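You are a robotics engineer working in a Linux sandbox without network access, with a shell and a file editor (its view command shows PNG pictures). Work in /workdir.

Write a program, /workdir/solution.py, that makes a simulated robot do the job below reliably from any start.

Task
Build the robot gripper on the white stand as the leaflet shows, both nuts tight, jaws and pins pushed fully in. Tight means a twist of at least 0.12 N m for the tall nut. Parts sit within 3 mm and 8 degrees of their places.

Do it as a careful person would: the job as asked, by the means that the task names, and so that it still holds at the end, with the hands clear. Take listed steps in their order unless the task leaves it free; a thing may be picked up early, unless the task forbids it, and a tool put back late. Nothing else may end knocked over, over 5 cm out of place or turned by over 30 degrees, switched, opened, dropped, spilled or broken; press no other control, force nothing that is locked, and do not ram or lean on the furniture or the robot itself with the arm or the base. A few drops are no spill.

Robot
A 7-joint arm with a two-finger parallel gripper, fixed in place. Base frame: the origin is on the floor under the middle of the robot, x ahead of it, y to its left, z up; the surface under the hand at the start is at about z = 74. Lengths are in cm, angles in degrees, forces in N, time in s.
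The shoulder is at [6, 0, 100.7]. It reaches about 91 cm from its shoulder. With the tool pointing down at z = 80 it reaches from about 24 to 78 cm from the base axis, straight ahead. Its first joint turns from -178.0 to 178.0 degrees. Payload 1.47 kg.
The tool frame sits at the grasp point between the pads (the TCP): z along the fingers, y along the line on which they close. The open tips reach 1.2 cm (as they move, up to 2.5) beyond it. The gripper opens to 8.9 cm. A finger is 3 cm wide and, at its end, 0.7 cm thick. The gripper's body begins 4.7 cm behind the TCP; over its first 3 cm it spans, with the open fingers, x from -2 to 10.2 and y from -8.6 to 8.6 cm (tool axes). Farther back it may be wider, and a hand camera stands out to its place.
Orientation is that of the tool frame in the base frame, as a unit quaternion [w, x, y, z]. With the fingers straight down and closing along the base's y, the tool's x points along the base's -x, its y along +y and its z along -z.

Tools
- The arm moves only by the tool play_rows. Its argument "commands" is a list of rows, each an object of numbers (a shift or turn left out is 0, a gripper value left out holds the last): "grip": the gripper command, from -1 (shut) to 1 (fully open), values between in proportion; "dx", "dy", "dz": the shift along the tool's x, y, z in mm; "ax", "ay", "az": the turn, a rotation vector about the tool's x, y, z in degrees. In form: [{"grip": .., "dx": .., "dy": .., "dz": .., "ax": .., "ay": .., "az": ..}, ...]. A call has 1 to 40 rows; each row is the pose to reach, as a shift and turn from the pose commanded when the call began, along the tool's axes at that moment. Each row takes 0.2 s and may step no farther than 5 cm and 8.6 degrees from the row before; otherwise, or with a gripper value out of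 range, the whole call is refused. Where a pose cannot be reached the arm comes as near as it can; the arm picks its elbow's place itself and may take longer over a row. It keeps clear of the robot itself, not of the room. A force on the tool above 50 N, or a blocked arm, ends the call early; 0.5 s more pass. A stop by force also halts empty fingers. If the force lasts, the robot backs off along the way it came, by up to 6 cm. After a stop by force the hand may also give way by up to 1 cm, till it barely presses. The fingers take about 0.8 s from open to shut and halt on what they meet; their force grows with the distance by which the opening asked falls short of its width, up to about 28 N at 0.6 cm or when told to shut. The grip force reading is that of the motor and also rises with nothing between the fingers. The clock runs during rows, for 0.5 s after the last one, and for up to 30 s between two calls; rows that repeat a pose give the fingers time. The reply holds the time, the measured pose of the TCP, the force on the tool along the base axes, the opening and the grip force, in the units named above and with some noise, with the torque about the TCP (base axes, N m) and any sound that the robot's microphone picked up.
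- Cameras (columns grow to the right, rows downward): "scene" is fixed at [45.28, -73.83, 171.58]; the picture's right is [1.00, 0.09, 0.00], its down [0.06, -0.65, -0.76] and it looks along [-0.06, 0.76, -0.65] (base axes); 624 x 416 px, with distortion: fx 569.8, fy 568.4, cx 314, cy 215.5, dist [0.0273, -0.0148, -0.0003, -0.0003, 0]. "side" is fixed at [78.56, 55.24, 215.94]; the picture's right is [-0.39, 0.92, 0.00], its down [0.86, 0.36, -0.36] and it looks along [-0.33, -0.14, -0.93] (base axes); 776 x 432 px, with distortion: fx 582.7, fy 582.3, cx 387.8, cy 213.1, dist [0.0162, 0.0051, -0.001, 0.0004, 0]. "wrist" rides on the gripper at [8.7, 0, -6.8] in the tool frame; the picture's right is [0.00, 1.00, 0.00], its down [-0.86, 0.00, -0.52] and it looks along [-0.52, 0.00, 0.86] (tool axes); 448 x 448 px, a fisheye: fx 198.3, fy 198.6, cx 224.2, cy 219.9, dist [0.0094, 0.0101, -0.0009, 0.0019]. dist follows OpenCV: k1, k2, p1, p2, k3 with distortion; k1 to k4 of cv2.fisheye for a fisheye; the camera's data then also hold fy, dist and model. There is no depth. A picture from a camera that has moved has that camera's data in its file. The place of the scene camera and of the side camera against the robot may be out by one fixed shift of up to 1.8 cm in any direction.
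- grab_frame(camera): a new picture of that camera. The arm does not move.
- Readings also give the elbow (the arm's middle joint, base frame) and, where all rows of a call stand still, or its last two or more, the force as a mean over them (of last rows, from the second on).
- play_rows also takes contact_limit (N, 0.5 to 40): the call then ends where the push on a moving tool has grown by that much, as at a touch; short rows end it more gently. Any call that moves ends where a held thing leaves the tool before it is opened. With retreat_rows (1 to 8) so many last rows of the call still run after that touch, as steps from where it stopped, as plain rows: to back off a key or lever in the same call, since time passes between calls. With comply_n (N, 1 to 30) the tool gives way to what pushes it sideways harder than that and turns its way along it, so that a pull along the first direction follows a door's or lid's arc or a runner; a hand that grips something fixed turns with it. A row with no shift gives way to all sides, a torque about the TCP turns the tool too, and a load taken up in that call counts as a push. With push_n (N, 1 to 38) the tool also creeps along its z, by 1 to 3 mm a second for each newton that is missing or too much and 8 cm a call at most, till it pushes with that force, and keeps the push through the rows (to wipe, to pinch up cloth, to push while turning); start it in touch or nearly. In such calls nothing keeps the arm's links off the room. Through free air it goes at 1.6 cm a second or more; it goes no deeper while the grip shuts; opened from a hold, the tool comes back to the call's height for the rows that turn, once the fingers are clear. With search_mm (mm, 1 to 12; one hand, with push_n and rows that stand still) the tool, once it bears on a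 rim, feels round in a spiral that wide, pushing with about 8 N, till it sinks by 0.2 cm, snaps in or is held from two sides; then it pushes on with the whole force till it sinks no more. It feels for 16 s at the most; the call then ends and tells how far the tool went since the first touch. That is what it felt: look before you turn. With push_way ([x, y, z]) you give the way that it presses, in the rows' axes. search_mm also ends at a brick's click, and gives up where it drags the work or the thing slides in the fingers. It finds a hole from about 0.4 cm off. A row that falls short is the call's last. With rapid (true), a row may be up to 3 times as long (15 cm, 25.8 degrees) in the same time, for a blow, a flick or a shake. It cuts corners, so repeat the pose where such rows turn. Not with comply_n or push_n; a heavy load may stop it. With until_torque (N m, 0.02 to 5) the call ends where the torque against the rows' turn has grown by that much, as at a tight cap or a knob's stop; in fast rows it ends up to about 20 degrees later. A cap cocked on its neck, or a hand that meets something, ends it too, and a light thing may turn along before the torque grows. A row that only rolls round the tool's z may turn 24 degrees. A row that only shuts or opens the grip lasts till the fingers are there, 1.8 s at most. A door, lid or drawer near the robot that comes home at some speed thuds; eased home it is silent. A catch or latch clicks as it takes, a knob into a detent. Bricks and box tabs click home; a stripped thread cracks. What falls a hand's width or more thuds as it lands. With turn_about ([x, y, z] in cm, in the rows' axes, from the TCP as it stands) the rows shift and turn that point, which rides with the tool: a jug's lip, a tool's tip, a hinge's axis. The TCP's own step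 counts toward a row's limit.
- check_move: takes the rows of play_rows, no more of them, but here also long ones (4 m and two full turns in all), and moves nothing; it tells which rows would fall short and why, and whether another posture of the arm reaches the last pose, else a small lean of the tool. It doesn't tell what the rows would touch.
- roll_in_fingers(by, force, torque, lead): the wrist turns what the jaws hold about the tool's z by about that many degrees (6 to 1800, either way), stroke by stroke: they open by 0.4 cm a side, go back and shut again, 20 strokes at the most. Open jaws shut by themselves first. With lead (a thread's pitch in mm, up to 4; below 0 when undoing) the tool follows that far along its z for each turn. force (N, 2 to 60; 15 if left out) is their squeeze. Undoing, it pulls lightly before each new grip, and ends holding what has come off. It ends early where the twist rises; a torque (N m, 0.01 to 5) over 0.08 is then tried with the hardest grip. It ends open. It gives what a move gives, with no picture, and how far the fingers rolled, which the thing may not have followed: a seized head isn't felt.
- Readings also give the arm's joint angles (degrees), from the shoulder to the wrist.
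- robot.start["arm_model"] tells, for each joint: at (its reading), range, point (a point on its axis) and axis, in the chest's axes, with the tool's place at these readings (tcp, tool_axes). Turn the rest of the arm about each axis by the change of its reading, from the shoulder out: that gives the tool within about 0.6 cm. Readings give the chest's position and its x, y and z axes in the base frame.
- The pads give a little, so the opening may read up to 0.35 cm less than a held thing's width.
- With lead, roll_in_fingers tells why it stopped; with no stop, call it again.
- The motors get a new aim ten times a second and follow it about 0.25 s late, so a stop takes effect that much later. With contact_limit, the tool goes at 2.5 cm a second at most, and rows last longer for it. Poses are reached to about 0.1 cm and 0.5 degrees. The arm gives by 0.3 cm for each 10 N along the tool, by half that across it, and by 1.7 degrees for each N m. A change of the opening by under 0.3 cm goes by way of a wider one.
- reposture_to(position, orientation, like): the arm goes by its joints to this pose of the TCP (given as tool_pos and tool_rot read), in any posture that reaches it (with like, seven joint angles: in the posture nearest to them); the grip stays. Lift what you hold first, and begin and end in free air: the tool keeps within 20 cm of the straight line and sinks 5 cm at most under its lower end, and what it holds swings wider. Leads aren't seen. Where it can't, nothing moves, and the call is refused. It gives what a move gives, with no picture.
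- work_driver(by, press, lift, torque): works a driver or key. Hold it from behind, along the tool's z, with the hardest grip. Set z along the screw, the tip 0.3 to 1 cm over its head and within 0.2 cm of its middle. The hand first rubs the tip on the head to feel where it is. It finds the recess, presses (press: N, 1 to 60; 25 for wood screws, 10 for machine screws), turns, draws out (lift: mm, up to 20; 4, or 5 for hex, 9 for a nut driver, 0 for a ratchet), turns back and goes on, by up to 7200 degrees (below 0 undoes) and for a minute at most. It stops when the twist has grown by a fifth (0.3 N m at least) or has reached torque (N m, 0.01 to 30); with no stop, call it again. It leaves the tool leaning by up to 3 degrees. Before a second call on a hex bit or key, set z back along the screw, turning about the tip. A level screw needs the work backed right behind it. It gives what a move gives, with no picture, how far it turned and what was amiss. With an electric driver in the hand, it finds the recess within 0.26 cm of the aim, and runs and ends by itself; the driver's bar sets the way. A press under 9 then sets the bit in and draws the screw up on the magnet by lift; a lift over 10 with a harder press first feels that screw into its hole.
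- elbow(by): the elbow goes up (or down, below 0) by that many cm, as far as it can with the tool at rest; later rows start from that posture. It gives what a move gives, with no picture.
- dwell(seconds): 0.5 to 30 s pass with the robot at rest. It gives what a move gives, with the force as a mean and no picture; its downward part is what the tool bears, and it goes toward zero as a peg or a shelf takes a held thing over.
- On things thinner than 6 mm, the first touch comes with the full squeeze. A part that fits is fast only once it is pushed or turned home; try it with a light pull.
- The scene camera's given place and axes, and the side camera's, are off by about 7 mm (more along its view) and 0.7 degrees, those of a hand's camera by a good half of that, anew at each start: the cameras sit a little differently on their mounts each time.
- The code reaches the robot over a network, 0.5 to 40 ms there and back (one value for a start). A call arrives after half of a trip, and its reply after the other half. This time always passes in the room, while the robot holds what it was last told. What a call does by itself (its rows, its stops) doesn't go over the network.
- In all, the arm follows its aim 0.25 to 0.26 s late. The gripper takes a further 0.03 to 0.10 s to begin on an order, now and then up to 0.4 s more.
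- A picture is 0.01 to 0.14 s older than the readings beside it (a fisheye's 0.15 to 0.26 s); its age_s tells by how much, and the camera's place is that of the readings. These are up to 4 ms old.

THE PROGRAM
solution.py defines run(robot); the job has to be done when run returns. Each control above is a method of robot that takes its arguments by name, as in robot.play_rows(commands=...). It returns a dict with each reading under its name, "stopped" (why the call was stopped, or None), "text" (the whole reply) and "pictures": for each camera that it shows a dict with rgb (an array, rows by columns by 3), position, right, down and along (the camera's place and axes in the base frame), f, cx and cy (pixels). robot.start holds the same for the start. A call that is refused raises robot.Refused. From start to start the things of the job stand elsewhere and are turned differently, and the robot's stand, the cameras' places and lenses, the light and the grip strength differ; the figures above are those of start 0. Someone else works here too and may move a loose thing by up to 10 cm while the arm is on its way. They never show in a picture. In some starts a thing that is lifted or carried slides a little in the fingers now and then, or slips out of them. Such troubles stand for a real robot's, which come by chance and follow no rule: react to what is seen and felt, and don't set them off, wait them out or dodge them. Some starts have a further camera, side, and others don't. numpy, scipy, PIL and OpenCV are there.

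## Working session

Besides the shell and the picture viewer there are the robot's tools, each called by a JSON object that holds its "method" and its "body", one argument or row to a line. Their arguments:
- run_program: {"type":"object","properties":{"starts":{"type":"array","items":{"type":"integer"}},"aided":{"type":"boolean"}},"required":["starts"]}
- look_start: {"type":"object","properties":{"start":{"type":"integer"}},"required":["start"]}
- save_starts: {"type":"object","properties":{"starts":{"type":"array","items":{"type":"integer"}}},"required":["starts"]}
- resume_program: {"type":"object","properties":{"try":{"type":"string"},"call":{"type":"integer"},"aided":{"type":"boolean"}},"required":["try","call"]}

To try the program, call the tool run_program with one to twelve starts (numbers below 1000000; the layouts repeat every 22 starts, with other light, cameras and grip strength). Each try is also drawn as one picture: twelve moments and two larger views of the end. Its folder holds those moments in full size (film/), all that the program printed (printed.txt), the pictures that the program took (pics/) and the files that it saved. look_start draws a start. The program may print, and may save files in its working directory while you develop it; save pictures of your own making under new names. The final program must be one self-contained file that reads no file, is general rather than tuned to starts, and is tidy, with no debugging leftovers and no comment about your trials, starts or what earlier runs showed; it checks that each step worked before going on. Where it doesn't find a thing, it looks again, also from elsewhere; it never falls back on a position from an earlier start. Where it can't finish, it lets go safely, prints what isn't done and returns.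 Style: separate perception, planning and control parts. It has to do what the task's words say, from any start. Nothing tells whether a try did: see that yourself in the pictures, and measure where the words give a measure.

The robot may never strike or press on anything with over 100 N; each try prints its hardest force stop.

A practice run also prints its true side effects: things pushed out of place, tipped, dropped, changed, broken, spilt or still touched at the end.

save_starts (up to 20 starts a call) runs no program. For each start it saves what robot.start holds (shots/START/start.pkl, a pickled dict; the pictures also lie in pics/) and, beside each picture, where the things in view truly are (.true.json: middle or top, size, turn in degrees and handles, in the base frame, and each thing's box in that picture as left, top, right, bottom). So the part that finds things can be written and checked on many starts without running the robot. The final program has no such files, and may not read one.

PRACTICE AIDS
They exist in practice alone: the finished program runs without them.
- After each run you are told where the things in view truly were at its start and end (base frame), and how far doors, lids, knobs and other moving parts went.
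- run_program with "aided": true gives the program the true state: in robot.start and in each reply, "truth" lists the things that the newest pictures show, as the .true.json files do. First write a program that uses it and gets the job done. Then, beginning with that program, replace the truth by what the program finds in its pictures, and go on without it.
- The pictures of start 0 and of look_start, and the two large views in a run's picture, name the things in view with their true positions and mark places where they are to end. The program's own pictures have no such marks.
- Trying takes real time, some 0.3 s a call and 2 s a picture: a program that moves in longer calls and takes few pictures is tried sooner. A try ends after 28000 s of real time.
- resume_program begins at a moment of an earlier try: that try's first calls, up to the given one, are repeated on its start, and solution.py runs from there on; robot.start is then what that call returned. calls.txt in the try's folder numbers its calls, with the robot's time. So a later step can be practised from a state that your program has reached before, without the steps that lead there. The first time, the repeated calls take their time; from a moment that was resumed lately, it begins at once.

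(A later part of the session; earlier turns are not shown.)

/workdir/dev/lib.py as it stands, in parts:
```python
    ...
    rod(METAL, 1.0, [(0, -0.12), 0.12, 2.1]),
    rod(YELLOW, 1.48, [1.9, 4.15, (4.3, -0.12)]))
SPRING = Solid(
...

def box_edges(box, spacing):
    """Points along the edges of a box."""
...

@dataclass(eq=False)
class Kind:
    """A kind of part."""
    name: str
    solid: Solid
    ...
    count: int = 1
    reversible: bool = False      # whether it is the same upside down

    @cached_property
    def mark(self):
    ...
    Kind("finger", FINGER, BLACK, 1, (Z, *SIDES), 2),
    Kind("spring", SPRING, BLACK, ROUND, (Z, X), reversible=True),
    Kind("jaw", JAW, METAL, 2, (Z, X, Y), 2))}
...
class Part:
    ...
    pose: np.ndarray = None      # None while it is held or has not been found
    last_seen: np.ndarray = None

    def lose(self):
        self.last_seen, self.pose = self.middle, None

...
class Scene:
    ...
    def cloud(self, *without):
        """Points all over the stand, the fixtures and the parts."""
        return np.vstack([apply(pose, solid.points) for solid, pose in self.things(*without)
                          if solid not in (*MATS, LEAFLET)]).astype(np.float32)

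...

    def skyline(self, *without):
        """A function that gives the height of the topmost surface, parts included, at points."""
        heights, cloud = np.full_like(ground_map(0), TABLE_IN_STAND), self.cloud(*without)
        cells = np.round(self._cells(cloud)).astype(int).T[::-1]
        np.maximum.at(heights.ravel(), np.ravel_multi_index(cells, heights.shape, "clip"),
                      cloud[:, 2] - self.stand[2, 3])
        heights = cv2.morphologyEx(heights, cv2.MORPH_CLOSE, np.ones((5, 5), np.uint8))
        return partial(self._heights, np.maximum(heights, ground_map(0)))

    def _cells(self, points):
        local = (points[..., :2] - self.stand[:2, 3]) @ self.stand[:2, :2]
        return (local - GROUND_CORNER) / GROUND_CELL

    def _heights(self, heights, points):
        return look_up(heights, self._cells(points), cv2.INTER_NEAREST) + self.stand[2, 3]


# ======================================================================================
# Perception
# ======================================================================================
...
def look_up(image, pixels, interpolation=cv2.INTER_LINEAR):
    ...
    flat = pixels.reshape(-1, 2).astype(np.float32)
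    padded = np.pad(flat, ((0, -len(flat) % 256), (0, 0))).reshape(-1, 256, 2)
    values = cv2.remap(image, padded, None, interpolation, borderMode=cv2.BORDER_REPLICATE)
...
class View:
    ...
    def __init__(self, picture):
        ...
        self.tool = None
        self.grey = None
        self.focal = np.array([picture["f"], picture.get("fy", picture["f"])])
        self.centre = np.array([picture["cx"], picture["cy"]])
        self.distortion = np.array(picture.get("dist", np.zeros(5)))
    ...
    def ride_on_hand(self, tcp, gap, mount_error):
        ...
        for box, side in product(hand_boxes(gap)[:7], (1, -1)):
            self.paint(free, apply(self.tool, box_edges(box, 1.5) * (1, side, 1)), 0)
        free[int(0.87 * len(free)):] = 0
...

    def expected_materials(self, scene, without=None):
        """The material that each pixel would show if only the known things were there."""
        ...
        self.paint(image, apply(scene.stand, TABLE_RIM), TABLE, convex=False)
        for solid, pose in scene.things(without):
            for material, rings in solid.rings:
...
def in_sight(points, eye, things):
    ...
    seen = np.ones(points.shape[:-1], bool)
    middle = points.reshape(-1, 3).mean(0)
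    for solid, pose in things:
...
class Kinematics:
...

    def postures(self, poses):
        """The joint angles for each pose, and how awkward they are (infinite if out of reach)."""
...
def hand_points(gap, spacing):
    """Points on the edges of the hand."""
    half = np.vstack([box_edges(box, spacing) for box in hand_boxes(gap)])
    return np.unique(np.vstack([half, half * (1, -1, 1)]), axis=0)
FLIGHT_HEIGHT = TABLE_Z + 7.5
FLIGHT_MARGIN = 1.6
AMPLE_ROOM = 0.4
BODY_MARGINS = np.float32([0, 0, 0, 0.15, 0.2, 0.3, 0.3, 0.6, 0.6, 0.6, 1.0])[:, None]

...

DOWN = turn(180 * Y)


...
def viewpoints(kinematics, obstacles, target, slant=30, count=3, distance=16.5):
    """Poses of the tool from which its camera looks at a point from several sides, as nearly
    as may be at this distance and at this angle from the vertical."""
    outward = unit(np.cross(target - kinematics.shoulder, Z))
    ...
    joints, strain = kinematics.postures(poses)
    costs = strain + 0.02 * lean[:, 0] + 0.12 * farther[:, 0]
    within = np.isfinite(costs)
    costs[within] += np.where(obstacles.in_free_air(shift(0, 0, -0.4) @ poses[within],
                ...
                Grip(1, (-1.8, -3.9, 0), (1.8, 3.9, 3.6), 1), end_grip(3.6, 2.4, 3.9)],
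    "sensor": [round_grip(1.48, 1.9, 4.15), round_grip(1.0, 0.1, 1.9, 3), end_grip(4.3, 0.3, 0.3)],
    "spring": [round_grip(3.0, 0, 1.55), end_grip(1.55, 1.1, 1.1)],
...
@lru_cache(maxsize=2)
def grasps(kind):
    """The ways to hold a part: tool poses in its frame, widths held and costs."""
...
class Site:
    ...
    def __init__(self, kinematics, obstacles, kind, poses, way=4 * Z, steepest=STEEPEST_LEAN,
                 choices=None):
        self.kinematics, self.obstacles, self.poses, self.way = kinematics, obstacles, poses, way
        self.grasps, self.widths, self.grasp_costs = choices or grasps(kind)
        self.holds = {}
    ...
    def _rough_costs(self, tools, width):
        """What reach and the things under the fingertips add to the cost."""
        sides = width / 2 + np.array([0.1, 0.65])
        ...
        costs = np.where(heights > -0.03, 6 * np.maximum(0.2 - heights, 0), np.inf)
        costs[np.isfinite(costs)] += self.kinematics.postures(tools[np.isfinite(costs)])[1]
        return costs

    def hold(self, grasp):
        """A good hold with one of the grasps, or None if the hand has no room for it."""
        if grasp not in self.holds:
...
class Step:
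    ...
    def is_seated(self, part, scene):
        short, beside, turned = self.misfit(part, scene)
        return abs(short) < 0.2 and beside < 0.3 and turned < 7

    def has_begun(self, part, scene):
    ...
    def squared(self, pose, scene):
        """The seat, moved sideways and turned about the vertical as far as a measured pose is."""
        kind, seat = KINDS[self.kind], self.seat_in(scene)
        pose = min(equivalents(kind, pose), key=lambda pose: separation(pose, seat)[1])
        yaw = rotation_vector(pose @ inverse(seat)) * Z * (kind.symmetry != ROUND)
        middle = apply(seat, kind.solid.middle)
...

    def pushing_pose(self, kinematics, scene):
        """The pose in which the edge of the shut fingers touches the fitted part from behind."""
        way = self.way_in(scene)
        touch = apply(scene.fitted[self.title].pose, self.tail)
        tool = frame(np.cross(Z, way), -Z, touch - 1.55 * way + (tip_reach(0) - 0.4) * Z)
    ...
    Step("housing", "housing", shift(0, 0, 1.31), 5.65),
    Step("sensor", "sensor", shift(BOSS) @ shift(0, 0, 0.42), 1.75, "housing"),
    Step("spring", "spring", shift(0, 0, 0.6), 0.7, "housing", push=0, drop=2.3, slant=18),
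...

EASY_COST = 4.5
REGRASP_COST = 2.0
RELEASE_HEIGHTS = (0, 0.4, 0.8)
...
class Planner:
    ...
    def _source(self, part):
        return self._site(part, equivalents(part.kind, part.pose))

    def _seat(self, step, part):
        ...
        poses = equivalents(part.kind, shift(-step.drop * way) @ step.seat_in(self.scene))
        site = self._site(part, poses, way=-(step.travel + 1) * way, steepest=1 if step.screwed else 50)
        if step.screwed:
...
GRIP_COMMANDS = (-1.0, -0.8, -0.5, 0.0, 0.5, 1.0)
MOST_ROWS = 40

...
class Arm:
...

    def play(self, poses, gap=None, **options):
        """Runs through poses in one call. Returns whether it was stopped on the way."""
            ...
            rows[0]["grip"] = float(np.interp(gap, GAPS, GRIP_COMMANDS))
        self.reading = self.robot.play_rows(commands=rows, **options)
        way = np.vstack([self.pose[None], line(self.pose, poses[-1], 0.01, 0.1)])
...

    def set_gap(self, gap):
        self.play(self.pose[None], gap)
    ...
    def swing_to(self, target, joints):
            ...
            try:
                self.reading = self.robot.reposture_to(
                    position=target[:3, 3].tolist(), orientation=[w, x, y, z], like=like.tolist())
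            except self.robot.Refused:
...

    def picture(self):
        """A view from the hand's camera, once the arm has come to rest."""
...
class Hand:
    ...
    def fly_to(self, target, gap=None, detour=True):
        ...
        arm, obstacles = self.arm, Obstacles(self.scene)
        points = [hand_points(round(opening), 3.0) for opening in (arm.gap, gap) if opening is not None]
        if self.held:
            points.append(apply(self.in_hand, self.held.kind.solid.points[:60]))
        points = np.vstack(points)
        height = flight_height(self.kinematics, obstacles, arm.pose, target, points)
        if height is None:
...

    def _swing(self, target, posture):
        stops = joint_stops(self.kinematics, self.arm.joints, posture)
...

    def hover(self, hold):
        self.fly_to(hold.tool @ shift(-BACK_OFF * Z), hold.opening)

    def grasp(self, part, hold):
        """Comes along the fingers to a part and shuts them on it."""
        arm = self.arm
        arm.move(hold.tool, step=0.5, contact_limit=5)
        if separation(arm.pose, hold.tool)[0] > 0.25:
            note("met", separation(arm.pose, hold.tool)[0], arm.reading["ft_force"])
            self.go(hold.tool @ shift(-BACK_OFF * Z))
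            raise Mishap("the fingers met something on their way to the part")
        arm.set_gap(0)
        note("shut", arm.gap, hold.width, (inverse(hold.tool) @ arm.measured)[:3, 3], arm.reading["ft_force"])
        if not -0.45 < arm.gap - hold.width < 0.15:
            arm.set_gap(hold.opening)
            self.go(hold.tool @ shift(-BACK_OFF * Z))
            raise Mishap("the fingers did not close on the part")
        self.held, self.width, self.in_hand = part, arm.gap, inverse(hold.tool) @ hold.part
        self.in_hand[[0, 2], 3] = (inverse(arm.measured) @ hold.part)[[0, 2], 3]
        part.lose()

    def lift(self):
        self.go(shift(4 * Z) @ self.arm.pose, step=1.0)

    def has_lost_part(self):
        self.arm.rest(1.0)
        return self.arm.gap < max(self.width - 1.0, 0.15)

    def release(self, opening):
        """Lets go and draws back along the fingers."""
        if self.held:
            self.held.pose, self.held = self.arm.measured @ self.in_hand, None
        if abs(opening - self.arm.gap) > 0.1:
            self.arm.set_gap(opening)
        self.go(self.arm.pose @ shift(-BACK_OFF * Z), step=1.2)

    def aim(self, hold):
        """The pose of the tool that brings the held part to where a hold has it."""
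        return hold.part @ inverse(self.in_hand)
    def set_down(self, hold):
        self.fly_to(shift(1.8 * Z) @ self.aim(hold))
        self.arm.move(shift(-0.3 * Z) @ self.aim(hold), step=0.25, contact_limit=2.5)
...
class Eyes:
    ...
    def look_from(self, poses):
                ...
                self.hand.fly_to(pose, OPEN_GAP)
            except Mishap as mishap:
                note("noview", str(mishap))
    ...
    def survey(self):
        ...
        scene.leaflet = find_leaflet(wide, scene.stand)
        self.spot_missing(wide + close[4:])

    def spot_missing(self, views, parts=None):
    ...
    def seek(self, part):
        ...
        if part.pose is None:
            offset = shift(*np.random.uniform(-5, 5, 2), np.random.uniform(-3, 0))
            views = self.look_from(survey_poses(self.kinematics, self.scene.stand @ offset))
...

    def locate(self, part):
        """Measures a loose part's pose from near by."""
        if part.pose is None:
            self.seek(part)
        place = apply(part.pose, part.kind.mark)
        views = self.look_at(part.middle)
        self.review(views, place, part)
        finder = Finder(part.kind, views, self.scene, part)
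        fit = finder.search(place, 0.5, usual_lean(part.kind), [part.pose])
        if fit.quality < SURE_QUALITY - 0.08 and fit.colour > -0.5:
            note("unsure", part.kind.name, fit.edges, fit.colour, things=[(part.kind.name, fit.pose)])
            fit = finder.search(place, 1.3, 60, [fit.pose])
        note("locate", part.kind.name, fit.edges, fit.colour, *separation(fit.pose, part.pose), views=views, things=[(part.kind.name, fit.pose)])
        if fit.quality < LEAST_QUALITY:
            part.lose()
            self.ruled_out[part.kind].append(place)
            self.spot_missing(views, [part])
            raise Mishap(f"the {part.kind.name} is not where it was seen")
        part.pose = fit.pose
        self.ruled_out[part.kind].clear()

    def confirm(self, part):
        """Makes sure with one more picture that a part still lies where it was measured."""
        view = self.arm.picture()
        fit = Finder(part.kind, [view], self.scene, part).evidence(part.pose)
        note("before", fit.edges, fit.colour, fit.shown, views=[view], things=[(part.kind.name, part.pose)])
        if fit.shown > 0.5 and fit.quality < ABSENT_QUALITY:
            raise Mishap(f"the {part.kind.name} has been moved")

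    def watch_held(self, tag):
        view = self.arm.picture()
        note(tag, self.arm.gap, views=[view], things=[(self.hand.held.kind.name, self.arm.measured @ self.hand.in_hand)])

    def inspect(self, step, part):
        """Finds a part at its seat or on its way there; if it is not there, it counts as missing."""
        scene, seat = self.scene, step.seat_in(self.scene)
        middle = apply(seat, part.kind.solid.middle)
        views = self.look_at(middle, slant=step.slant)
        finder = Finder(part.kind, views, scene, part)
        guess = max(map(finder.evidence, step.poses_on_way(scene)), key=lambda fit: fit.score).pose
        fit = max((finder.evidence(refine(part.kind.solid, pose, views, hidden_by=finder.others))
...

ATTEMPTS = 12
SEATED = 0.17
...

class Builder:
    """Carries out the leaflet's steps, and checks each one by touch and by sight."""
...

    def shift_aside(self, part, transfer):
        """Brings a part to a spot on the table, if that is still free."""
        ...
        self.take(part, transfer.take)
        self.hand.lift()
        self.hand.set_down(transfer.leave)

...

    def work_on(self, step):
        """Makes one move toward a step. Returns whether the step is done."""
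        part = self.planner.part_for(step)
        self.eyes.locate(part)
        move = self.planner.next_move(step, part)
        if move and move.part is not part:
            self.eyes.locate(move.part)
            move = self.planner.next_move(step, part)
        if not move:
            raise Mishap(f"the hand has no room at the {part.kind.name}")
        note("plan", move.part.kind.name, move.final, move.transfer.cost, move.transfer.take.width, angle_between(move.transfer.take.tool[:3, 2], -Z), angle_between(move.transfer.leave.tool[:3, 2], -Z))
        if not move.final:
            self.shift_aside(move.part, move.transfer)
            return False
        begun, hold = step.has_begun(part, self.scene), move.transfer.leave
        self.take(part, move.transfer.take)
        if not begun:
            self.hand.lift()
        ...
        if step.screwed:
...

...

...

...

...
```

```bash
cd /workdir/dev; cat > e1.py <<'E'
from ed import *
# shapes
between('11_','def box_edges',None,'''def box_points(box, spacing):
    """Points all through a box, its corners among them."""
    return lattice(*(np.linspace(a, b, 2 + int((b - a) / spacing)) for a, b in box.T)).reshape(-1, 3)
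''')
sub('20_','box_edges(box, 1.5)','box_points(box, 1.5)')
sub('30_','''    """Points on the edges of the hand."""
    half = np.vstack([box_edges(box''','''    """Points all through the hand."""
    half = np.vstack([box_points(box''')
# kinds
sub('12_','''    reversible: bool = False      # whether it is the same upside down
''','''    reversible: bool = False      # whether it is the same upside down
    crispness: float = 1.0        # how plainly the solid's edges show on the real part
''')
sub('12_','(Z, X), reversible=True),','(Z, X), reversible=True, crispness=0.8),')
sub('12_','''    last_seen: np.ndarray = None
''','''    last_seen: np.ndarray = None
    doubts: int = 0              # how often it has shown unclearly since it was last taken
    misses: tuple = ()           # the poses of the tool in which taking it has failed since then
''')
sub('12_','''        return np.vstack([apply(pose, solid.points) for solid, pose in self.things(*without)
                          if solid not in (*MATS, LEAFLET)]).astype(np.float32)''','''        points = [apply(pose, solid.points) for solid, pose in self.things(*without)
                  if solid not in (*MATS, LEAFLET)]
        return np.vstack([*points, apply(self.stand, MAT_RIMS)]).astype(np.float32)''')
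sub('12_','"""Points all over the stand, the fixtures and the parts."""','"""Points all over the stand, the fixtures and the parts, and round the mats."""')
sub('11_','BENCH = ','MAT_RIMS = np.vstack([mat.rings[0][1][-1] for mat in MATS]) - 0.15 * Z\nBENCH = ')
between('12_','    def skyline','    def _cells','''    def skyline(self, *without):
        """A function that gives the height of the topmost surface, parts included, at points."""
        heights = cv2.morphologyEx(self._relief(self.cloud(*without)), cv2.MORPH_CLOSE, np.ones((5, 5)))
        return partial(self._heights, np.maximum(heights, ground_map(0)))

    def canopy(self, margin):
        """The same with the leaflet, and with everything widened by a margin."""
        heights = self._relief(np.vstack([self.cloud(), apply(self.leaflet, LEAFLET.points)]))
        kernel = np.ones((2 * round(margin / GROUND_CELL) + 1,) * 2)
        return partial(self._heights, cv2.dilate(np.maximum(heights, ground_map(0)), kernel))

    def _relief(self, points):
        heights = np.full_like(ground_map(0), TABLE_IN_STAND)
        cells = np.round(self._cells(points)).astype(int).T[::-1]
        np.maximum.at(heights.ravel(), np.ravel_multi_index(cells, heights.shape, "clip"),
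                      points[:, 2] - self.stand[2, 3])
        return heights

''')
# views
sub('20_','((0, -len(flat) % 256), (0, 0))','((0, 256 - len(flat) % 256), (0, 0))')
sub('20_','def expected_materials(self, scene, without=None)','def expected_materials(self, scene, *without)')
sub('20_','in scene.things(without):','in scene.things(*without):')
sub('20_','middle = points.reshape(-1, 3).mean(0)','middle = points.reshape(-1, 3).sum(0) / max(seen.size, 1)')
sub('21_','def __init__(self, kind, views, scene, without=None):','def __init__(self, kind, views, scene, *without):')
sub('21_','scene.things(without), scene.skyline(without)','scene.things(*without), scene.skyline(*without)')
sub('21_','view.expected_materials(scene, without)','view.expected_materials(scene, *without)')
sub('21_','''        return Fit(pose, *(float(value[0]) for value in self._scores(pose[None], exact=True)))
''','''        return self.fits(pose[None])[0]

    def fits(self, poses):
        return [Fit(*values) for values in zip(poses, *self._scores(poses, exact=True))]
''')
between('21_','SURE_QUALITY = 0.58','def spot(','''SURE_QUALITY = 0.58
LEAST_QUALITY = 0.33
ABSENT_QUALITY = 0.1
SURE_EDGES = 0.55
LEAST_EDGES = 0.47
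ABSENT_EDGES = 0.38


''')
open('../src/21_locate.py','a').write('''

def slide_in_fingers(kind, pose, view, scene):
    """The pose of a held part, if the hand's camera shows that it has slid down or tipped between
    the pads; otherwise None."""
    closing = view.tool[:3, 1]
    down = unit(closing * closing[2] - Z)
    slides, tips = lattice(np.arange(-0.12, 1.4, 0.06), (-15, -8, 0, 8, 15)).reshape(-1, 2).T
    poses = (shift(slides[:, None] * down)
             @ turn_about(apply(pose, kind.solid.middle), tips[:, None] * closing) @ pose)
    fits = Finder(kind, [view], scene).fits(shift(-NEAR_SIGHT_BIAS * down) @ poses)
    merits = np.array([fit.quality for fit in fits]) - 0.007 * np.abs(tips) - 0.04 * slides
    if merits.max() < merits[(slides < 0.15) & (tips == 0)].max() + 0.02 or slides[merits.argmax()] < 0.15:
        return None
    return poses[merits.argmax()]
''')
sub('21_','CHANCE_SUPPORT = 0.3\n','CHANCE_SUPPORT = 0.3\nNEAR_SIGHT_BIAS = 0.08      # by how much a thing between the fingers seems higher than it is\n')
# kinematics
sub('30_','''DOWN = turn(180 * Y)
''','''def carrying_path(kinematics, scene, begin, end, points):
    """Poses from over one pose to over another that keep these points of the tool's frame just
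    above the things, and rather go round tall ones and off the table's edge; or None."""
    joints = kinematics.postures(np.array([begin, end]))[0]
    way = (end - begin)[:3, 3]
    count = 3 + int(max(np.linalg.norm(way) / 1.7, np.linalg.norm(np.diff(joints, axis=0)) / 6))
    shares = np.linspace(0, 1, count)
    swung = kinematics.tool_poses(np.linspace(*joints, count))
    swung[[0, -1]] = begin, end
    canopy = scene.canopy(CARRY_MARGIN - 0.3)
    floor = FLIGHT_HEIGHT if sum(part.pose is None for part in scene.parts) > 1 else TABLE_Z
    slope = 1.7 * np.maximum(np.abs(np.arange(count) - np.arange(count)[:, None]) - 1, 0)
    best, least = None, np.inf
    for bow in (0, 0.12, -0.12, 0.25, -0.25, 0.4, -0.4):
        places = begin[:3, 3] + np.outer(shares, way) + np.outer(bow * np.sin(np.pi * shares), np.cross(Z, way))
        yaws = kinematics.bearing(places) - kinematics.bearing(swung[:, :3, 3])
        poses = shift(places) @ turn(np.outer(yaws, Z)) @ shift(-swung[:, :3, 3]) @ swung
        swept = apply(poses, points)
        lacking = (np.maximum(canopy(swept) + CARRY_MARGIN, floor) - swept[..., 2]).max(1)
        lacking[[0, -1]] = np.maximum(lacking[[0, -1]], 0)
        poses[:, 2, 3] = (places[:, 2] + lacking - slope).max(1)
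        postures, strain = kinematics.postures(poses)
        nearness = np.maximum(10 + TABLE_RIM[:, 1].min() - apply(inverse(scene.stand), places)[:, 1], 0)
        cost = np.mean(poses[:, 2, 3] + 2 * strain + nearness) + 3 * abs(bow)
        if cost < least and np.abs(np.diff(postures, axis=0)).max() < 25:
            best, least = poses, cost
    return best


DOWN = turn(180 * Y)
''')
sub('30_','FLIGHT_MARGIN = 1.6\n','FLIGHT_MARGIN = 1.6\nCARRY_MARGIN = 1.8\n')
sub('30_','''    def postures(self, poses):''','''    def bearing(self, points):
        """The angle about the vertical at which points lie from the shoulder."""
        x, y, _ = (points - self.shoulder).T
        return np.degrees(np.arctan2(y, x))

    def postures(self, poses):''')
sub('30_','''    as may be at this distance and at this angle from the vertical."""''','''    as may be at this distance and at this angle from the vertical. The sides differ each time."""''')
sub('30_','''    costs = strain + 0.02 * lean[:, 0] + 0.12 * farther[:, 0]
''','''    costs = strain + 0.02 * lean[:, 0] + 0.12 * farther[:, 0] + CHANCE.uniform(0, 0.05, len(poses))
''')
sub('00_','X, Y, Z = np.eye(3)\n','X, Y, Z = np.eye(3)\nCHANCE = np.random.default_rng(0)\n')
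# grasps
sub('31_','''                 choices=None):
        self.kinematics, self.obstacles, self.poses, self.way = kinematics, obstacles, poses, way
''','''                 choices=None, misses=()):
        self.kinematics, self.obstacles, self.poses, self.way = kinematics, obstacles, poses, way
        self.misses = misses
''')
sub('31_','''        """What reach and the things under the fingertips add to the cost."""''','''        """What reach, the things under the fingertips and earlier misses add to the cost."""''')
sub('31_','''        costs[np.isfinite(costs)] += self.kinematics.postures(tools[np.isfinite(costs)])[1]
''','''        costs[np.isfinite(costs)] += self.kinematics.postures(tools[np.isfinite(costs)])[1]
        for miss in self.misses:
            apart = inverse(miss) @ tools
            costs += 4 * apart[:, 1, 1] ** 4 * apart[:, 2, 2] ** 16 * np.exp(-(apart[:, :3, 3] ** 2).sum(1))
''')
# steps
sub('32_','return self._site(part, equivalents(part.kind, part.pose))','return self._site(part, equivalents(part.kind, part.pose), misses=part.misses)')
sub('32_','way=-(step.travel + 1) * way, steepest','way=-(step.travel + STAND_OFF) * way, steepest')
sub('32_','''        site = self._site(part, poses, way=-(step.travel + STAND_OFF) * way, steepest=1 if step.screwed else 50)''','''        site = self._site(part, poses, way=-(step.travel + STAND_OFF) * way,
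                          steepest=1 if step.screwed else 50)''')
sub('32_','EASY_COST = 4.5\n','STAND_OFF = 2.0\nEASY_COST = 4.5\n')
sub('32_','shift(BOSS) @ shift(0, 0, 0.42), 1.75','shift(BOSS) @ shift(0, 0, 0.5), 1.67')
sub('32_','''        return abs(short) < 0.2 and beside < 0.3 and turned < 7
''','''        return -0.3 < short < (0.7 if self.tail else 0.25) and beside < 0.3 and turned < 8

    def is_near(self, part, scene):
        """Whether a part is, or was when last seen, so near its seat that it may be in it."""
        if part.pose is not None:
            return self.has_begun(part, scene)
        return (part.last_seen is not None
                and np.linalg.norm((part.last_seen - self.seat_in(scene)[:3, 3])[:2]) < 5)
''')
sub('32_','''        """The seat, moved sideways and turned about the vertical as far as a measured pose is."""''','''        """The seat, moved sideways as far as a measured pose is, and on the studs also turned so."""''')
sub('32_','Z * (kind.symmetry != ROUND)','Z * (self.support is None)')
sub('32_','''    def pushing_pose(self, kinematics, scene):
        """The pose in which the edge of the shut fingers touches the fitted part from behind."""
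        way = self.way_in(scene)
        touch = apply(scene.fitted[self.title].pose, self.tail)''','''    def stack(self, scene):
        """The titles of this step and of the finished ones whose parts ride on its part."""
        return [self.title] + [title for step in STEPS
                               if step.support == self.title and step.title in scene.fitted
                               for title in step.stack(scene)]

    def pushing_pose(self, kinematics, scene):
        """The pose in which the edge of the shut fingers touches the seated part from behind."""
        way = self.way_in(scene)
        touch = apply(self.seat_in(scene), self.tail)''')
E
PYTHONPATH=. python3 e1.py; for s in 0 1 2 3 4 8 13 15; do awk '/ STEP 3 /,/ STEP 4 /' ../runs/010_start$s/log.txt | grep -E " (push|check) " | cut -d' ' -f5- | tr '\n' ' '; echo; done | cut -c1-150;  for s in 0 1 2 8 13 15; do awk '/ STEP 13 /,/ STEP 15 /' ../runs/010_start$s/log.txt | grep -E " (in|search|push|check) " | cut -d' ' -f5- | sed 's/stopped in row [0-9]*: //; s/; the commanded.*stands//; s/it sank and bears again, or is held from two sides/sank/' | cut -c1-150 | head -8; done
```

```text
push -0.01 [-3.0, -1.6, 7.2] None check 0.70 0.65 0.76 [0.14 0.05 0.97] TRUE[-0.03  0.06 -0.14] tilt 0/1 
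push 0.01 [-2.7, -2.0, 7.8] None check 0.79 0.72 0.76 [0.14 0.07 0.34] TRUE[-0.01  0.01 -0.14] tilt 0/0 
push -0.01 [-1.7, -1.1, 7.7] None check 0.68 0.65 0.75 [0.18 0.09 0.61] TRUE[-0.01  0.03 -0.16] tilt 0/1 
push 0.01 [-1.1, -1.8, 7.8] None check 0.72 0.67 0.75 [0.13 0.12 0.54] TRUE[-0.03  0.07 -0.12] tilt 0/1 
push -0.00 [-1.3, -0.1, 6.8] None check 0.68 0.64 0.76 [0.18 0.02 0.65] TRUE[ 0.07  0.06 -0.16] tilt 0/1 
push 0.00 [-1.1, -1.3, 7.8] None check 0.70 0.68 0.76 [0.15 0.02 0.54] TRUE[ 0.04 -0.03 -0.14] tilt 0/1 
push 0.01 [0.4, -0.1, 7.2] None check 0.71 0.60 0.77 [0.21 0.08 0.54] TRUE[-0.04  0.05 -0.22] tilt 0/1 push 0.20 [-0.5, -0.5, 6.7] None check 0.72 0.6
push 0.02 [-1.9, -0.6, 7.5] None check 0.63 0.58 0.77 [0.14 0.06 0.82] TRUE[ 0.    0.03 -0.17] tilt 0/1 
in False -0.06 [-2.2, -2.2, 2.2]
push -0.16 [-9.0, -11.5, 8.2] None
check 0.65 0.81 0.45 [0.05 0.04 0.58] TRUE[0.07 0.01 0.05] tilt 12/91
in False -0.08 [-2.0, -0.9, 0.7]
push -0.18 [-9.3, -9.1, 6.7] None
check 0.66 0.83 0.43 [0.07 0.06 1.5 ] TRUE[-0.03  0.02  0.03] tilt 34/91
in True 0.02 [-0.9, -0.7, 0.7]
push -0.14 [-15.0, 0.9, 7.3] None
check 0.73 0.82 0.43 [0.03 0.03 2.47] TRUE[0.03 0.04 0.01] tilt 12/92
in True 2.33 [0.1, -0.6, 0.3]
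search sank; the commanded pose is now the measured one -0.23 [-2.0, 0.5, -0.7] None
check 0.73 0.81 0.42 [0.06 0.02 2.62] TRUE[0.02 0.01 0.01] tilt 12/92
in True 2.33 [0.2, 0.1, 1.4]
search sank; the commanded pose is now the measured one -0.40 [-1.5, -0.7, 1.7] None
check 0.65 0.82 0.45 [0.11 0.03 0.92] TRUE[0.09 0.06 0.03] tilt 19/91
in True 2.30 [-0.1, 0.0, -0.4]
search sank; the commanded pose is now the measured one -0.23 [-1.9, -1.5, 0.3] None
check 0.62 0.81 0.42 [0.05 0.03 2.12] TRUE[-0.03 -0.    0.01] tilt 34/92
in False -0.07 [-1.2, -2.2, 1.6]
push -0.17 [-9.9, -9.1, 6.0] None
check 0.68 0.82 0.46 [0.14 0.05 0.97] TRUE[0.04 0.01 0.05] tilt 12/91
in True 2.16 [-0.1, -0.3, -0.5]
search None -0.24 [-5.9, -6.9, 0.5] None
check 0.28 0.24 0.48 [0.34 0.05 5.34] TRUE[-0.24  0.69  0.03] tilt 12/85
MISHAP the part does not sit in its place
in True 2.29 [0.0, -0.3, 0.0]
search sank; the commanded pose is now the measured one -0.21 [0.3, -1.6, 0.3] None
check 0.69 0.81 0.44 [0.09 0.09 2.21] TRUE[ 0.03  0.03 -0.04] tilt 48/92
in False -0.13 [-1.4, 0.2, -0.6]
push -0.23 [-13.3, -2.2, 6.5] None
check 0.63 0.78 0.41 [0.26 0.06 1.8 ] TRUE[0.01 0.03 0.01] tilt 12/91
MISHAP the part does not sit in its place
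in True -0.03 [-1.4, -0.7, 0.2]
push -0.13 [-15.6, -2.6, 8.4] None
check 0.60 0.72 0.41 [0.01 0.04 3.78] TRUE[ 0.06  0.05 -0.02] tilt 11/94
in True 2.29 [-0.7, 0.4, 0.5]
```

```bash
cd /workdir/dev; cat > e2.py <<'E'
from ed import *
sub('32_','shift(BOSS) @ shift(0, 0, 0.5), 1.67','shift(BOSS) @ shift(0, 0, 0.45), 1.72')
sub('11_','rod(YELLOW, 1.48, [1.9, 4.15, (4.3, -0.12)])','rod(YELLOW, 1.48, [1.95, 4.23, (4.38, -0.12)])')
sub('31_','end_grip(4.3, 0.3, 0.3)','end_grip(4.38, 0.3, 0.3)')
sub('40_','MOST_ROWS = 40','MOST_ROWS = 24')
sub('40_','''        self.grey = None
''','''        self.grey = None
        self.felt_slip = False
''')
sub('40_','''    def play(self, poses''','''    def command(self, control, **arguments):
        """Calls one of the robot's controls. Returns why it was stopped, if it was."""
        self.reading = control(**arguments)
        if "left the tool" in (self.reading["stopped"] or ""):
            self.pose, self.felt_slip = self.measured, True
            raise Mishap("the part has slipped out of the fingers")
        return self.reading["stopped"]

    def play(self, poses''')
between('40_','        self.reading = self.robot.play_rows','    def set_gap','''        stopped = self.command(self.robot.play_rows, commands=rows, **options)
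        way = np.vstack([self.pose[None], line(self.pose, poses[-1], 0.01, 0.1)])
        distances, angles = separation(self.measured, way)
        nearest = (distances + 0.05 * angles).argmin() if stopped else -1
        gave_way = "push_n" in options or distances[nearest] > 0.4 or angles[nearest] > 3
        self.pose = self.measured if gave_way else way[nearest]
        return bool(stopped)

    def follow(self, poses, **options):
        """Runs through any number of poses. Returns whether it was stopped."""
        return any(self.play(np.array(poses[first:first + MOST_ROWS]), **options)
                   for first in range(0, len(poses), MOST_ROWS))

    def move(self, target, step=3.0, **options):
        """Goes straight to a pose. Returns whether it was stopped."""
        return self.follow(line(self.pose, target, step, ROW_TURN), **options)

    def is_at(self, pose):
        distance, angle = separation(self.measured, pose)
        return distance < 0.5 and angle < 3

''')
sub('40_','MOST_ROWS = 24\n','MOST_ROWS = 24\nROW_TURN = 7.0\n')
between('40_','''            try:
                self.reading = self.robot.reposture_to(''','    def picture','''            try:
                stopped = self.command(self.robot.reposture_to, position=target[:3, 3].tolist(),
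                                       orientation=[w, x, y, z], like=like.tolist())
            except self.robot.Refused:
                continue
            self.pose = self.measured if stopped else target
            if stopped:
                raise Mishap(stopped)
            return True
        return False

    def roll(self, **options):
        """Turns what is between the fingers, stroke by stroke. Returns whether the twist rose."""
        stopped = self.command(self.robot.roll_in_fingers, **options)
        self.pose = self.measured
        return bool(stopped)

    def rest(self, seconds):
        self.command(self.robot.dwell, seconds=seconds)

    def twist(self):
        """The torque on the tool about its z, as a mean of some readings."""
        torques = []
        for _ in range(8):
            self.rest(0.5)
            torques.append(self.reading["torque"])
        note("torques", np.array(torques) @ self.pose[:3, 2])
        return np.mean(torques, axis=0) @ self.pose[:3, 2]

''')
# hand
sub('41_','''        points = [hand_points(round(opening), 3.0) for opening in (arm.gap, gap) if opening is not None]
        if self.held:
            points.append(apply(self.in_hand, self.held.kind.solid.points[:60]))
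        points = np.vstack(points)
''','''        points = self._points(arm.gap, arm.gap if gap is None else gap)
''')
between('41_','    def _swing','    def hover','''    def carry_to(self, target):
        """Brings the held part to a pose slowly and low, so that it cannot fall far."""
        arm = self.arm
        lifted = shift(CARRY_MARGIN * Z) @ arm.pose
        path = carrying_path(self.kinematics, self.scene, lifted, target, self._points(arm.gap))
        rows = list(line(arm.pose, lifted, 0.7, ROW_TURN))
        for pose in () if path is None else path:
            rows.extend(line(rows[-1], pose, 2.0, ROW_TURN))
        if arm.follow(rows):
            raise Mishap(arm.reading["stopped"])
        if path is not None and arm.is_at(path[-1]):
            self.go(target, step=1.5)
        else:
            note("nocarry", path is None, arm.joints)
            self.fly_to(target)

    def _points(self, *gaps):
        """Points of the hand at some openings, and of what it holds, in the tool frame."""
        points = [hand_points(gap, 3.0) for gap in set(map(round, gaps))]
        if self.held:
            points.append(apply(self.in_hand, self.held.kind.solid.points[:100]))
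        return np.vstack(points)

    def _swing(self, target, posture):
        arm, kinematics = self.arm, self.kinematics
        stops = joint_stops(kinematics, arm.joints, posture)
        for pose, joints in zip([*kinematics.tool_poses(np.array(stops))[:-1], target], stops):
            if not arm.swing_to(pose, joints):
                note("straight", self.arm.joints, joints)
                rows = [arm.pose]
                for between in (*kinematics.tool_poses(np.linspace(arm.joints, joints, 6)[1:-1]), pose):
                    rows.extend(line(rows[-1], between, 3.0, ROW_TURN))
                if arm.follow(rows):
                    raise Mishap(arm.reading["stopped"])
        if not arm.is_at(target):
            raise Mishap("the arm does not reach its aim")

''')
between('41_','    def grasp','    def release','''    def grasp(self, part, hold):
        """Comes along the fingers to a part and shuts them on it."""
        arm = self.arm
        part.misses += (hold.tool,)
        for force in (5, 8):
            if separation(arm.pose, hold.tool)[0] > 0.25:
                arm.move(hold.tool, step=0.5, contact_limit=force)
            if np.linalg.norm(arm.reading["ft_force"]) > 3:
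                break
        if separation(arm.pose, hold.tool)[0] > 0.25:
            note("met", separation(arm.pose, hold.tool)[0], arm.reading["ft_force"])
            self.go(hold.tool @ shift(-BACK_OFF * Z))
            raise Mishap("the fingers met something on their way to the part")
        arm.set_gap(0)
        note("shut", arm.gap, hold.width, (inverse(hold.tool) @ arm.measured)[:3, 3], arm.reading["ft_force"])
        if not -0.45 < arm.gap - hold.width < 0.15:
            self.release(hold.opening)
            raise Mishap("the fingers did not close on the part")
        self.held, self.width, self.in_hand = part, arm.gap, inverse(hold.tool) @ hold.part
        self.in_hand[[0, 2], 3] = (inverse(arm.measured) @ hold.part)[[0, 2], 3]
        part.misses, part.doubts, arm.felt_slip = (), 0, False
        part.lose()

    def check_hold(self):
        """Feels whether the part is still between the fingers; if not, it counts as missing."""
        arm = self.arm
        arm.rest(1.0)
        if arm.felt_slip or arm.gap < 0.15:
            self.held.pose = arm.measured @ self.in_hand
            self.held.lose()
            self.held = None
            if arm.gap > 0.15:
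                arm.set_gap(arm.gap + 0.6)

''')
sub('41_','''        for force in (5, 8):
            if separation(arm.pose, hold.tool)[0] > 0.25:
                arm.move(hold.tool, step=0.5, contact_limit=force)
            if np.linalg.norm(arm.reading["ft_force"]) > 3:
                break
''','''        arm.move(hold.tool, step=0.5, contact_limit=5)
''')
sub('41_','        self.fly_to(shift(1.8 * Z) @ self.aim(hold))','        self.carry_to(shift(CARRY_MARGIN * Z) @ self.aim(hold))')
# eyes
sub('42_','''        self.spot_missing(wide + close[4:])
''','''        fit = Finder(STAND_KIND, close, scene).evidence(stand)
        note("stand", fit.edges, fit.colour, fit.shown)
        if fit.edges < 0.25:
            raise Mishap("the stand does not show clearly")
        self.spot_missing(wide + close[4:])
        return True
''')
sub('12_','''

@dataclass(eq=False)
class Part:''','''STAND_KIND = Kind("stand", STAND, METAL, 1, (Z,))


@dataclass(eq=False)
class Part:''')
sub('42_','np.random.uniform(-5, 5, 2), np.random.uniform(-3, 0)','CHANCE.uniform(-5, 5, 2), CHANCE.uniform(-3, 0)')
between('42_','    def locate',None,'''    def locate(self, part):
        """Measures a loose part's pose from near by. One that keeps showing unclearly, and is
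        found nowhere else, is accepted in the end."""
        if part.pose is None:
            self.seek(part)
        kind, place = part.kind, apply(part.pose, part.kind.mark)
        views = self.look_at(part.middle, count=4 if part.doubts else 3)
        self.review(views, place, part)
        finder = Finder(kind, views, self.scene, part)
        fit = finder.search(place, 0.5, usual_lean(kind), [part.pose])
        if fit.edges < SURE_EDGES * kind.crispness and fit.colour > -0.5:
            note("unsure", part.kind.name, fit.edges, fit.colour, things=[(part.kind.name, fit.pose)])
            fit = finder.search(place, 1.3, 60, [fit.pose])
        note("locate", part.kind.name, fit.edges, fit.colour, *separation(fit.pose, part.pose), views=views, things=[(part.kind.name, fit.pose)])
        if fit.quality < LEAST_QUALITY or fit.edges < (LEAST_EDGES - 0.05 * part.doubts) * kind.crispness:
            part.lose()
            part.doubts += fit.quality > LEAST_QUALITY
            self.ruled_out[kind].append(place)
            self.spot_missing(views, [part])
            raise Mishap(f"the {kind.name} is not where it was seen")
        part.pose = fit.pose
        self.ruled_out[kind].clear()

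    def confirm(self, part):
        """Makes sure with one more picture that a part still lies where it was measured."""
        view = self.arm.picture()
        fit = Finder(part.kind, [view], self.scene, part).evidence(part.pose)
        note("before", fit.edges, fit.colour, fit.shown, views=[view], things=[(part.kind.name, part.pose)])
        least = (0.33 - 0.06 * part.doubts) * part.kind.crispness
        if fit.shown > 0.5 and max(fit.edges, fit.quality) < least:
            part.doubts += fit.quality > ABSENT_QUALITY
            raise Mishap(f"the {part.kind.name} has been moved")

    def follow_held(self):
        """Looks whether the held part has slid in the fingers, and allows for that."""
        hand, view = self.hand, self.arm.picture()
        pose = slide_in_fingers(hand.held.kind, self.arm.measured @ hand.in_hand, view, self.scene)
        note("ready", self.arm.gap, views=[view], things=[(hand.held.kind.name, self.arm.measured @ hand.in_hand)])
        if pose is not None:
            note("slid", *separation(pose, self.arm.measured @ hand.in_hand), things=[(hand.held.kind.name, pose)])
            hand.in_hand = inverse(self.arm.measured) @ pose

    def inspect(self, step, part):
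        """Finds a part at its seat or on its way there; if it is not there, it counts as missing."""
        scene, solid = self.scene, part.kind.solid
        middle = apply(step.seat_in(scene), solid.middle)
        views = self.look_at(middle, slant=step.slant)
        part.pose = None
        self.follow_fitted(views)
        finder, seat = Finder(part.kind, views, scene), step.seat_in(scene)
        guess = max(finder.fits(step.poses_on_way(scene)), key=lambda fit: fit.score).pose
        fit = max((finder.evidence(refine(solid, pose, views, hidden_by=finder.others))
                   for pose in (seat, guess)), key=lambda fit: fit.score)
        part.pose = fit.pose
        note("check", fit.edges, fit.colour, fit.shown, np.array(step.misfit(part, scene)), views=views, things=[(step.kind, fit.pose)])
        if fit.quality < ABSENT_QUALITY or fit.edges < ABSENT_EDGES:
            part.lose()
        self.review(views, middle, part)

    def follow_fitted(self, views):
        """Measures anew the fitted parts that can slide, and those on which others are to sit."""
        scene = self.scene
        needed = {step.support for step in STEPS if step.title not in scene.fitted}
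        for step in STEPS:
            part = scene.fitted.get(step.title)
            if part and step.tail:
                self._follow_slide(step, views)
            elif part and step.title in needed and not step.support:
                pose = refine(part.kind.solid, part.pose, views, (2, 2, 1.5), LEVEL_ONLY, scene.things(part))
                note("support", step.title, (inverse(part.pose) @ pose)[:3, 3], rotation_vector(inverse(part.pose) @ pose)[2], things=[(step.kind, pose)])
                part.pose = pose

    def _follow_slide(self, step, views):
        """Finds how far out a jaw or a pin stands, and moves what rides on it along."""
        scene = self.scene
        stack = [scene.fitted[title] for title in step.stack(scene)]
        inward = step.misfit(stack[0], scene)[0] - np.arange(-0.25, 2.0, 0.05)
        moves = shift(inward[:, None] * step.way_in(scene))
        merits = -0.03 * np.abs(inward)
        for part in stack:
            fits = Finder(part.kind, views, scene, *stack).fits(moves @ part.pose)
            merits += np.array([fit.quality for fit in fits]) / len(stack)
        for part in stack:
            part.pose = moves[merits.argmax()] @ part.pose
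        note("slide", step.title, step.misfit(stack[0], scene)[0], merits.max(), things=[(step.kind, stack[0].pose)])

    def audit(self):
        """A last look at the gripper. Steps whose parts are not in place count as not done."""
        scene = self.scene
        views = self.look_at(scene.fitted["jaw guide"].middle + 3 * Z, slant=45, count=4, distance=18)
        self.follow_fitted(views)
        for step in STEPS:
            part = scene.fitted.get(step.title)
            if part and step.kind in ("jaw", "finger", "pin", "pad"):
                fit = Finder(part.kind, views, scene, part).evidence(part.pose)
                note("audit", step.title, fit.edges, fit.colour, fit.shown, np.array(step.misfit(part, scene)), views=views[:4 * (step is STEPS[-1])], things=[(step.kind, part.pose)])
                if fit.quality < ABSENT_QUALITY:
                    for title in step.stack(scene):
                        scene.fitted.pop(title).lose()
        return True
''')
# builder
between('43_','ATTEMPTS = 12','class Builder','''ATTEMPTS = 14
FULLY_IN = 0.2
TIGHT_TWIST = 0.125


''')
between('43_','            except Mishap as mishap','    def shift_aside','''            except (Mishap, self.arm.robot.Refused) as mishap:
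                print(f"{title}: {mishap}")
                note("MISHAP", str(mishap))
        return False

    def free_hand(self):
        """Puts down whatever is still in the hand."""
        hand = self.hand
        if hand.held:
            hand.check_hold()
        if hand.held:
            hold = self.planner.put_back(hand.held, hand.in_hand, hand.width)
            if not hold:
                raise Mishap(f"there is no place to put down the {hand.held.kind.name}")
            hand.set_down(hold)

    def take(self, part, hold):
        self.hand.hover(hold)
        self.eyes.confirm(part)
        self.hand.grasp(part, hold)

''')
sub('43_','''        self.hand.lift()
        self.hand.set_down(transfer.leave)''','''        self.hand.set_down(transfer.leave)''')
between('43_','    def work_on',None,'''    def work_on(self, step):
        """Makes one move toward a step. Returns whether the step is done."""
        scene, part = self.scene, self.planner.part_for(step)
        if step.is_near(part, scene):
            self.eyes.inspect(step, part)
            if not step.screwed and self.accept(step, part):
                return True
        if part.pose is None or not step.has_begun(part, scene):
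            self.eyes.locate(part)
        move = self.planner.next_move(step, part)
        if move and move.part is not part:
            self.eyes.locate(move.part)
            move = self.planner.next_move(step, part)
        if not move:
            raise Mishap(f"the hand has no room at the {part.kind.name}")
        note("plan", move.part.kind.name, move.final, move.transfer.cost, move.transfer.take.width, angle_between(move.transfer.take.tool[:3, 2], -Z), angle_between(move.transfer.leave.tool[:3, 2], -Z))
        if not move.final:
            self.shift_aside(move.part, move.transfer)
            return False
        self.fit(step, part, move.transfer)
        self.eyes.inspect(step, part)
        if not self.accept(step, part):
            raise Mishap("the part does not sit in its place")
        return True

    def fit(self, step, part, transfer):
        """Takes a part, puts it in its place and lets go."""
        hand, hold, way = self.hand, transfer.leave, step.way_in(self.scene)
        stand_off = shift(-(step.travel + STAND_OFF) * way)
        begun = step.has_begun(part, self.scene)
        self.take(part, transfer.take)
        if not begun:
            hand.carry_to(stand_off @ hand.aim(hold))
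            self.eyes.follow_held()
        for spiral in (3, 5):
            short = self.insert(step, hand.aim(hold), spiral, 0.15 if begun else 0.35)
            if short < min(0.65 * step.travel, 1.0):
                break
            hand.go(shift(short * way) @ stand_off @ self.arm.pose, step=0.5)
            self.eyes.follow_held()
        else:
            raise Mishap("the part does not go in")
        if step.screwed:
            self.screw_down(step, hold)
        hand.release(hold.opening)

    def insert(self, step, goal, spiral, tolerance):
        """Guides the held part in, feeling for the way in a spiral where it catches, and pushes it
        home. Returns how far the tool stays short of its goal."""
        arm, way = self.arm, step.way_in(self.scene)

        def remaining():
            return (goal[:3, 3] - arm.measured[:3, 3]) @ way

        stages = (step.travel + 0.6, 0.5), (step.travel - 0.4, 0.15), (-0.2 if step.push else 0, 0.4)
        for short, pace in stages:
            if short < remaining() and arm.move(shift(-short * way) @ goal, step=pace, contact_limit=5):
                break
        note("in", arm.reading["stopped"] is not None, remaining(), arm.reading["ft_force"])
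        if step.push and remaining() < 0.6:
            arm.press(way, step.push)
            note("push", remaining(), arm.reading["ft_force"], arm.reading.get("heard"))
        before = np.inf
        while tolerance < remaining() < before - 0.25:
            before = remaining()
            arm.press(way, max(step.push, 8), search_mm=spiral)
            note("search", remaining(), arm.reading["ft_force"], arm.reading.get("heard"), (arm.reading["stopped"] or "")[17:50])
        return remaining()

    def screw_down(self, step, hold):
        """Turns the nut down by its head, with the fingertips clear of the guide, till it is tight."""
        arm, hand = self.arm, self.hand
        nut, seat = hand.held, step.seat_in(self.scene)
        height = np.clip((arm.measured @ hand.in_hand - seat)[2, 3], 0, step.drop)
        nut.pose, hand.held = shift(height * Z) @ seat, None
        arm.set_gap(hold.opening)
        seated = seat[:3, 3] + (1.8 + tip_reach(hold.width)) * Z
        hand.go(shift(seated + height * Z - arm.pose[:3, 3]) @ arm.pose)
        for _ in range(6):
            resists = arm.roll(by=1800, force=28, torque=0.15, lead=1.0)
            note("roll", arm.reading["fingers rolled"], arm.reading["stopped"], arm.measured[:3, 3] - seated)
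            if (resists or arm.pose[2, 3] < seated[2] - 0.1) and self.tighten(hold) >= TIGHT_TWIST:
                return
            hand.go(raised(arm.pose, seated[2]))
        hand.release(hold.opening)
        raise Mishap("the nut does not come tight")

    def tighten(self, hold):
        """One slow stroke with the hardest grip. Returns the twist that the nut stands."""
        arm = self.arm
        if arm.joints[6] > 0:
            self.hand.go(arm.pose @ turn(-60 * Z))
        idle = arm.twist()
        arm.set_gap(0)
        arm.follow(line(arm.pose, arm.pose @ turn(60 * Z), 1.0, 4.0))
        note("stroke", np.array(arm.reading["torque"]) @ arm.pose[:3, 2], arm.reading["ft_force"], arm.reading["grip_force"], arm.gap)
        twist = idle - arm.twist()
        note("twist", twist, idle)
        arm.set_gap(hold.opening)
        return twist

    def accept(self, step, part):
        """Counts a step as done if its part has been seen in its place."""
        if part.pose is None or not step.is_seated(part, self.scene):
            return False
        part.pose = step.squared(part.pose, self.scene)
        self.scene.fitted[step.title] = part
        return True

    def stands_out(self, step):
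        """Whether a fitted jaw or pin is not fully in."""
        part = self.scene.fitted.get(step.title)
        return bool(step.tail and part and step.misfit(part, self.scene)[0] > FULLY_IN)

    def push_home(self, steps):
        """Pushes fitted jaws or pins against their stops with the shut fingers, and looks at them."""
        for step in steps:
            touch, way = step.pushing_pose(self.kinematics, self.scene), step.way_in(self.scene)
            part = self.scene.fitted[step.title]
            behind = shift(-(max(step.misfit(part, self.scene)[0], 0) + 1.0) * way) @ touch
            self.hand.fly_to(behind, gap=0)
            self.arm.move(shift(0.5 * way) @ touch, step=0.15, contact_limit=4)
            self.arm.press(way, 10)
            note("home", step.title, (self.arm.measured[:3, 3] - touch[:3, 3]) @ way, self.arm.reading["ft_force"])
            self.hand.go(shift(-1.0 * way) @ self.arm.pose, step=0.5)
        self.eyes.follow_fitted(self.eyes.look_at(part.middle, slant=step.slant))
        return not any(map(self.stands_out, steps))

    def undone(self):
        return [step for step in STEPS if step.title not in self.scene.fitted or self.stands_out(step)]

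    def build(self):
        """Goes through the steps in their order, and stops at one that cannot be done."""
        if self.arm.grey is None and not self.attempt("survey", self.eyes.survey):
            return
        note("STEP", -1, "surveyed")
        for part in self.scene.loose():
            self.attempt("clearing the stand", self.clear_stand, part)
        for _ in range(2 * len(STEPS)):
            step = self.undone()[0]
            note("STEP", STEPS.index(step), step.title)
            work = (self.push_home, [step]) if self.stands_out(step) else (self.work_on, step)
            if not self.attempt(step.title, *work):
                return
            if not self.undone():
                note("STEP", 17, "home")
                self.attempt("last push", self.push_home, [step for step in STEPS if step.tail])
                self.attempt("last look", self.eyes.audit)
            if not self.undone():
                return

    def stand_clear(self):
        self.hand.fly_to(waiting_pose(self.scene.stand), OPEN_GAP)
        return True


def run(robot):
    stand, _ = find_stand_roughly([View(picture) for picture in robot.start["pictures"].values()])
    scene = Scene(stand, stand @ shift(0, 18, TABLE_IN_STAND))
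    builder = Builder(Arm(robot), Kinematics(robot.start), scene)
    note("BUILDER", builder=builder)
    try:
        builder.build()
    finally:
        builder.attempt("standing clear", builder.stand_clear)
        undone = [step.title for step in builder.undone()]
        print("Not done: " + ", ".join(undone) if undone else "The gripper is built.")
''')
sub('/workdir/dev/rec.py',"B.append(b);b.build()","B.append(b);b.build();b.stand_clear()")
sub('/workdir/dev/rec.py',"""    except Done:pass
    note('END')""","""    except Done:pass
    except Exception:
        import traceback;print('CRASH',traceback.format_exc(),file=log,flush=True)
    note('END',[s.title for s in B[0].undone()][:2])""")
sub('/workdir/dev/rec.py',"    lib.note=note\n","    lib.note=note;lib.print=lambda *a:None\n")
E
PYTHONPATH=. python3 e2.py; cd ..; ./build.sh dev ""; cd dev; cat > c1.py <<'E'
from rec import *
t=time.time();n=0
for s in (0,1,13,15):
    N=notes(f'010_start{s}');K=[d for d in N if d['tag']=='STEP'][0]['kin']
    for a,b in zip(N,N[2:]):
        if a['tag']=='held' and b['tag']=='ready':
            sc=scene_of(a['state']);k,T=a['things'][0];A=a['state']['pose'];B=b['state']['pose']
            st=[x for x in STEPS if x.title not in sc.fitted][0];B=shift(-st.way_in(sc))@B
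            pts=np.vstack([hand_points(round(a['a'][0]),3.0),apply(inverse(A)@T,KINDS[k].solid.points[:100])])
            P=carrying_path(K,sc,shift(1.8*Z)@A,B,pts);n+=1
            if P is None or s in(0,):print(s,k,None if P is None else (len(P),np.round(P[::max(1,len(P)//12),2,3]-A[2,3]).astype(int),round(P[-1,2,3]-B[2,3],1)))
print((time.time()-t)/n,len(pts),len(hand_points(OPEN_GAP,4.0)))
E
python3 c1.py
```

```text
0 adapter (15, array([ 2,  2,  2,  2,  2,  3,  4,  6,  8,  9, 11, 11, 11, 11, 11]), np.float64(0.0))
0 gasket (16, array([ 2,  2,  2,  3,  4,  4,  4,  4,  5,  7,  8, 10, 11, 11, 11, 11]), np.float64(0.0))
0 housing (26, array([ 2,  2,  3,  3,  3,  3,  3,  3,  2,  6,  9, 11, 11]), np.float64(0.0))
0 sensor (19, array([ 2,  2,  2,  2,  2,  2,  2,  2,  2,  2,  4,  6,  8,  8, 10, 12, 12, 12, 12]), np.float64(3.1))
0 spring (19, array([ 6,  6,  6,  6,  6,  6,  8,  9, 10, 10, 11, 11, 11, 11, 11, 11, 11, 11, 11]), np.float64(1.8))
0 piston (13, array([ 2,  2,  3,  5,  6,  8, 10, 10, 12, 12, 12, 12, 12]), np.float64(2.0))
0 guide (31, array([ 3,  3,  3,  3,  3,  3,  4,  4,  4,  4,  7, 10, 11, 12, 12, 12]), np.float64(0.0))
0 nut (21, array([ 3,  3,  4,  4,  4,  4,  4,  4,  3,  3,  3,  3,  4,  6,  8,  9, 11, 12, 12, 12, 12]), np.float64(0.0))
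0 nut (30, array([ 3,  3,  3,  3,  3,  3,  3,  3,  3,  3,  4,  8, 11, 12, 12]), np.float64(0.0))
0 jaw (24, array([ 2,  2,  2,  2,  2,  2,  5,  8, 10, 11, 11, 11]), np.float64(3.0))
0 jaw (30, array([ 2,  2,  2,  2,  4,  4,  4,  3,  5,  6, 10, 13, 13, 13, 12]), np.float64(3.1))
0 finger (19, array([ 2,  2,  2,  2,  2,  2,  2,  3,  5,  6,  8, 10, 11, 12, 14, 14, 14, 15, 15]), np.float64(0.0))
0 finger (24, array([ 2,  2,  3,  3,  2,  2,  3,  6, 10, 13, 16, 18]), np.float64(4.4))
0 pin (25, array([ 2,  2,  2,  2,  2,  2,  2,  3,  5,  9, 11, 11, 12]), np.float64(1.4))
0 pin (16, array([ 2,  2,  2,  3,  3,  3,  5,  7,  9, 10, 10, 10, 12, 12, 12, 12]), np.float64(1.6))
0 pad (44, array([ 4,  4,  8,  8,  8,  9, 11,  9,  9, 10, 12, 17, 18, 18, 18]), np.float64(0.0))
0 pad (34, array([ 2,  3,  4,  5,  5,  5,  4,  3,  3,  6,  9, 12, 15, 18, 19, 19, 19]), np.float64(0.1))
1 spring None
0.03190283408531776 634 355
```

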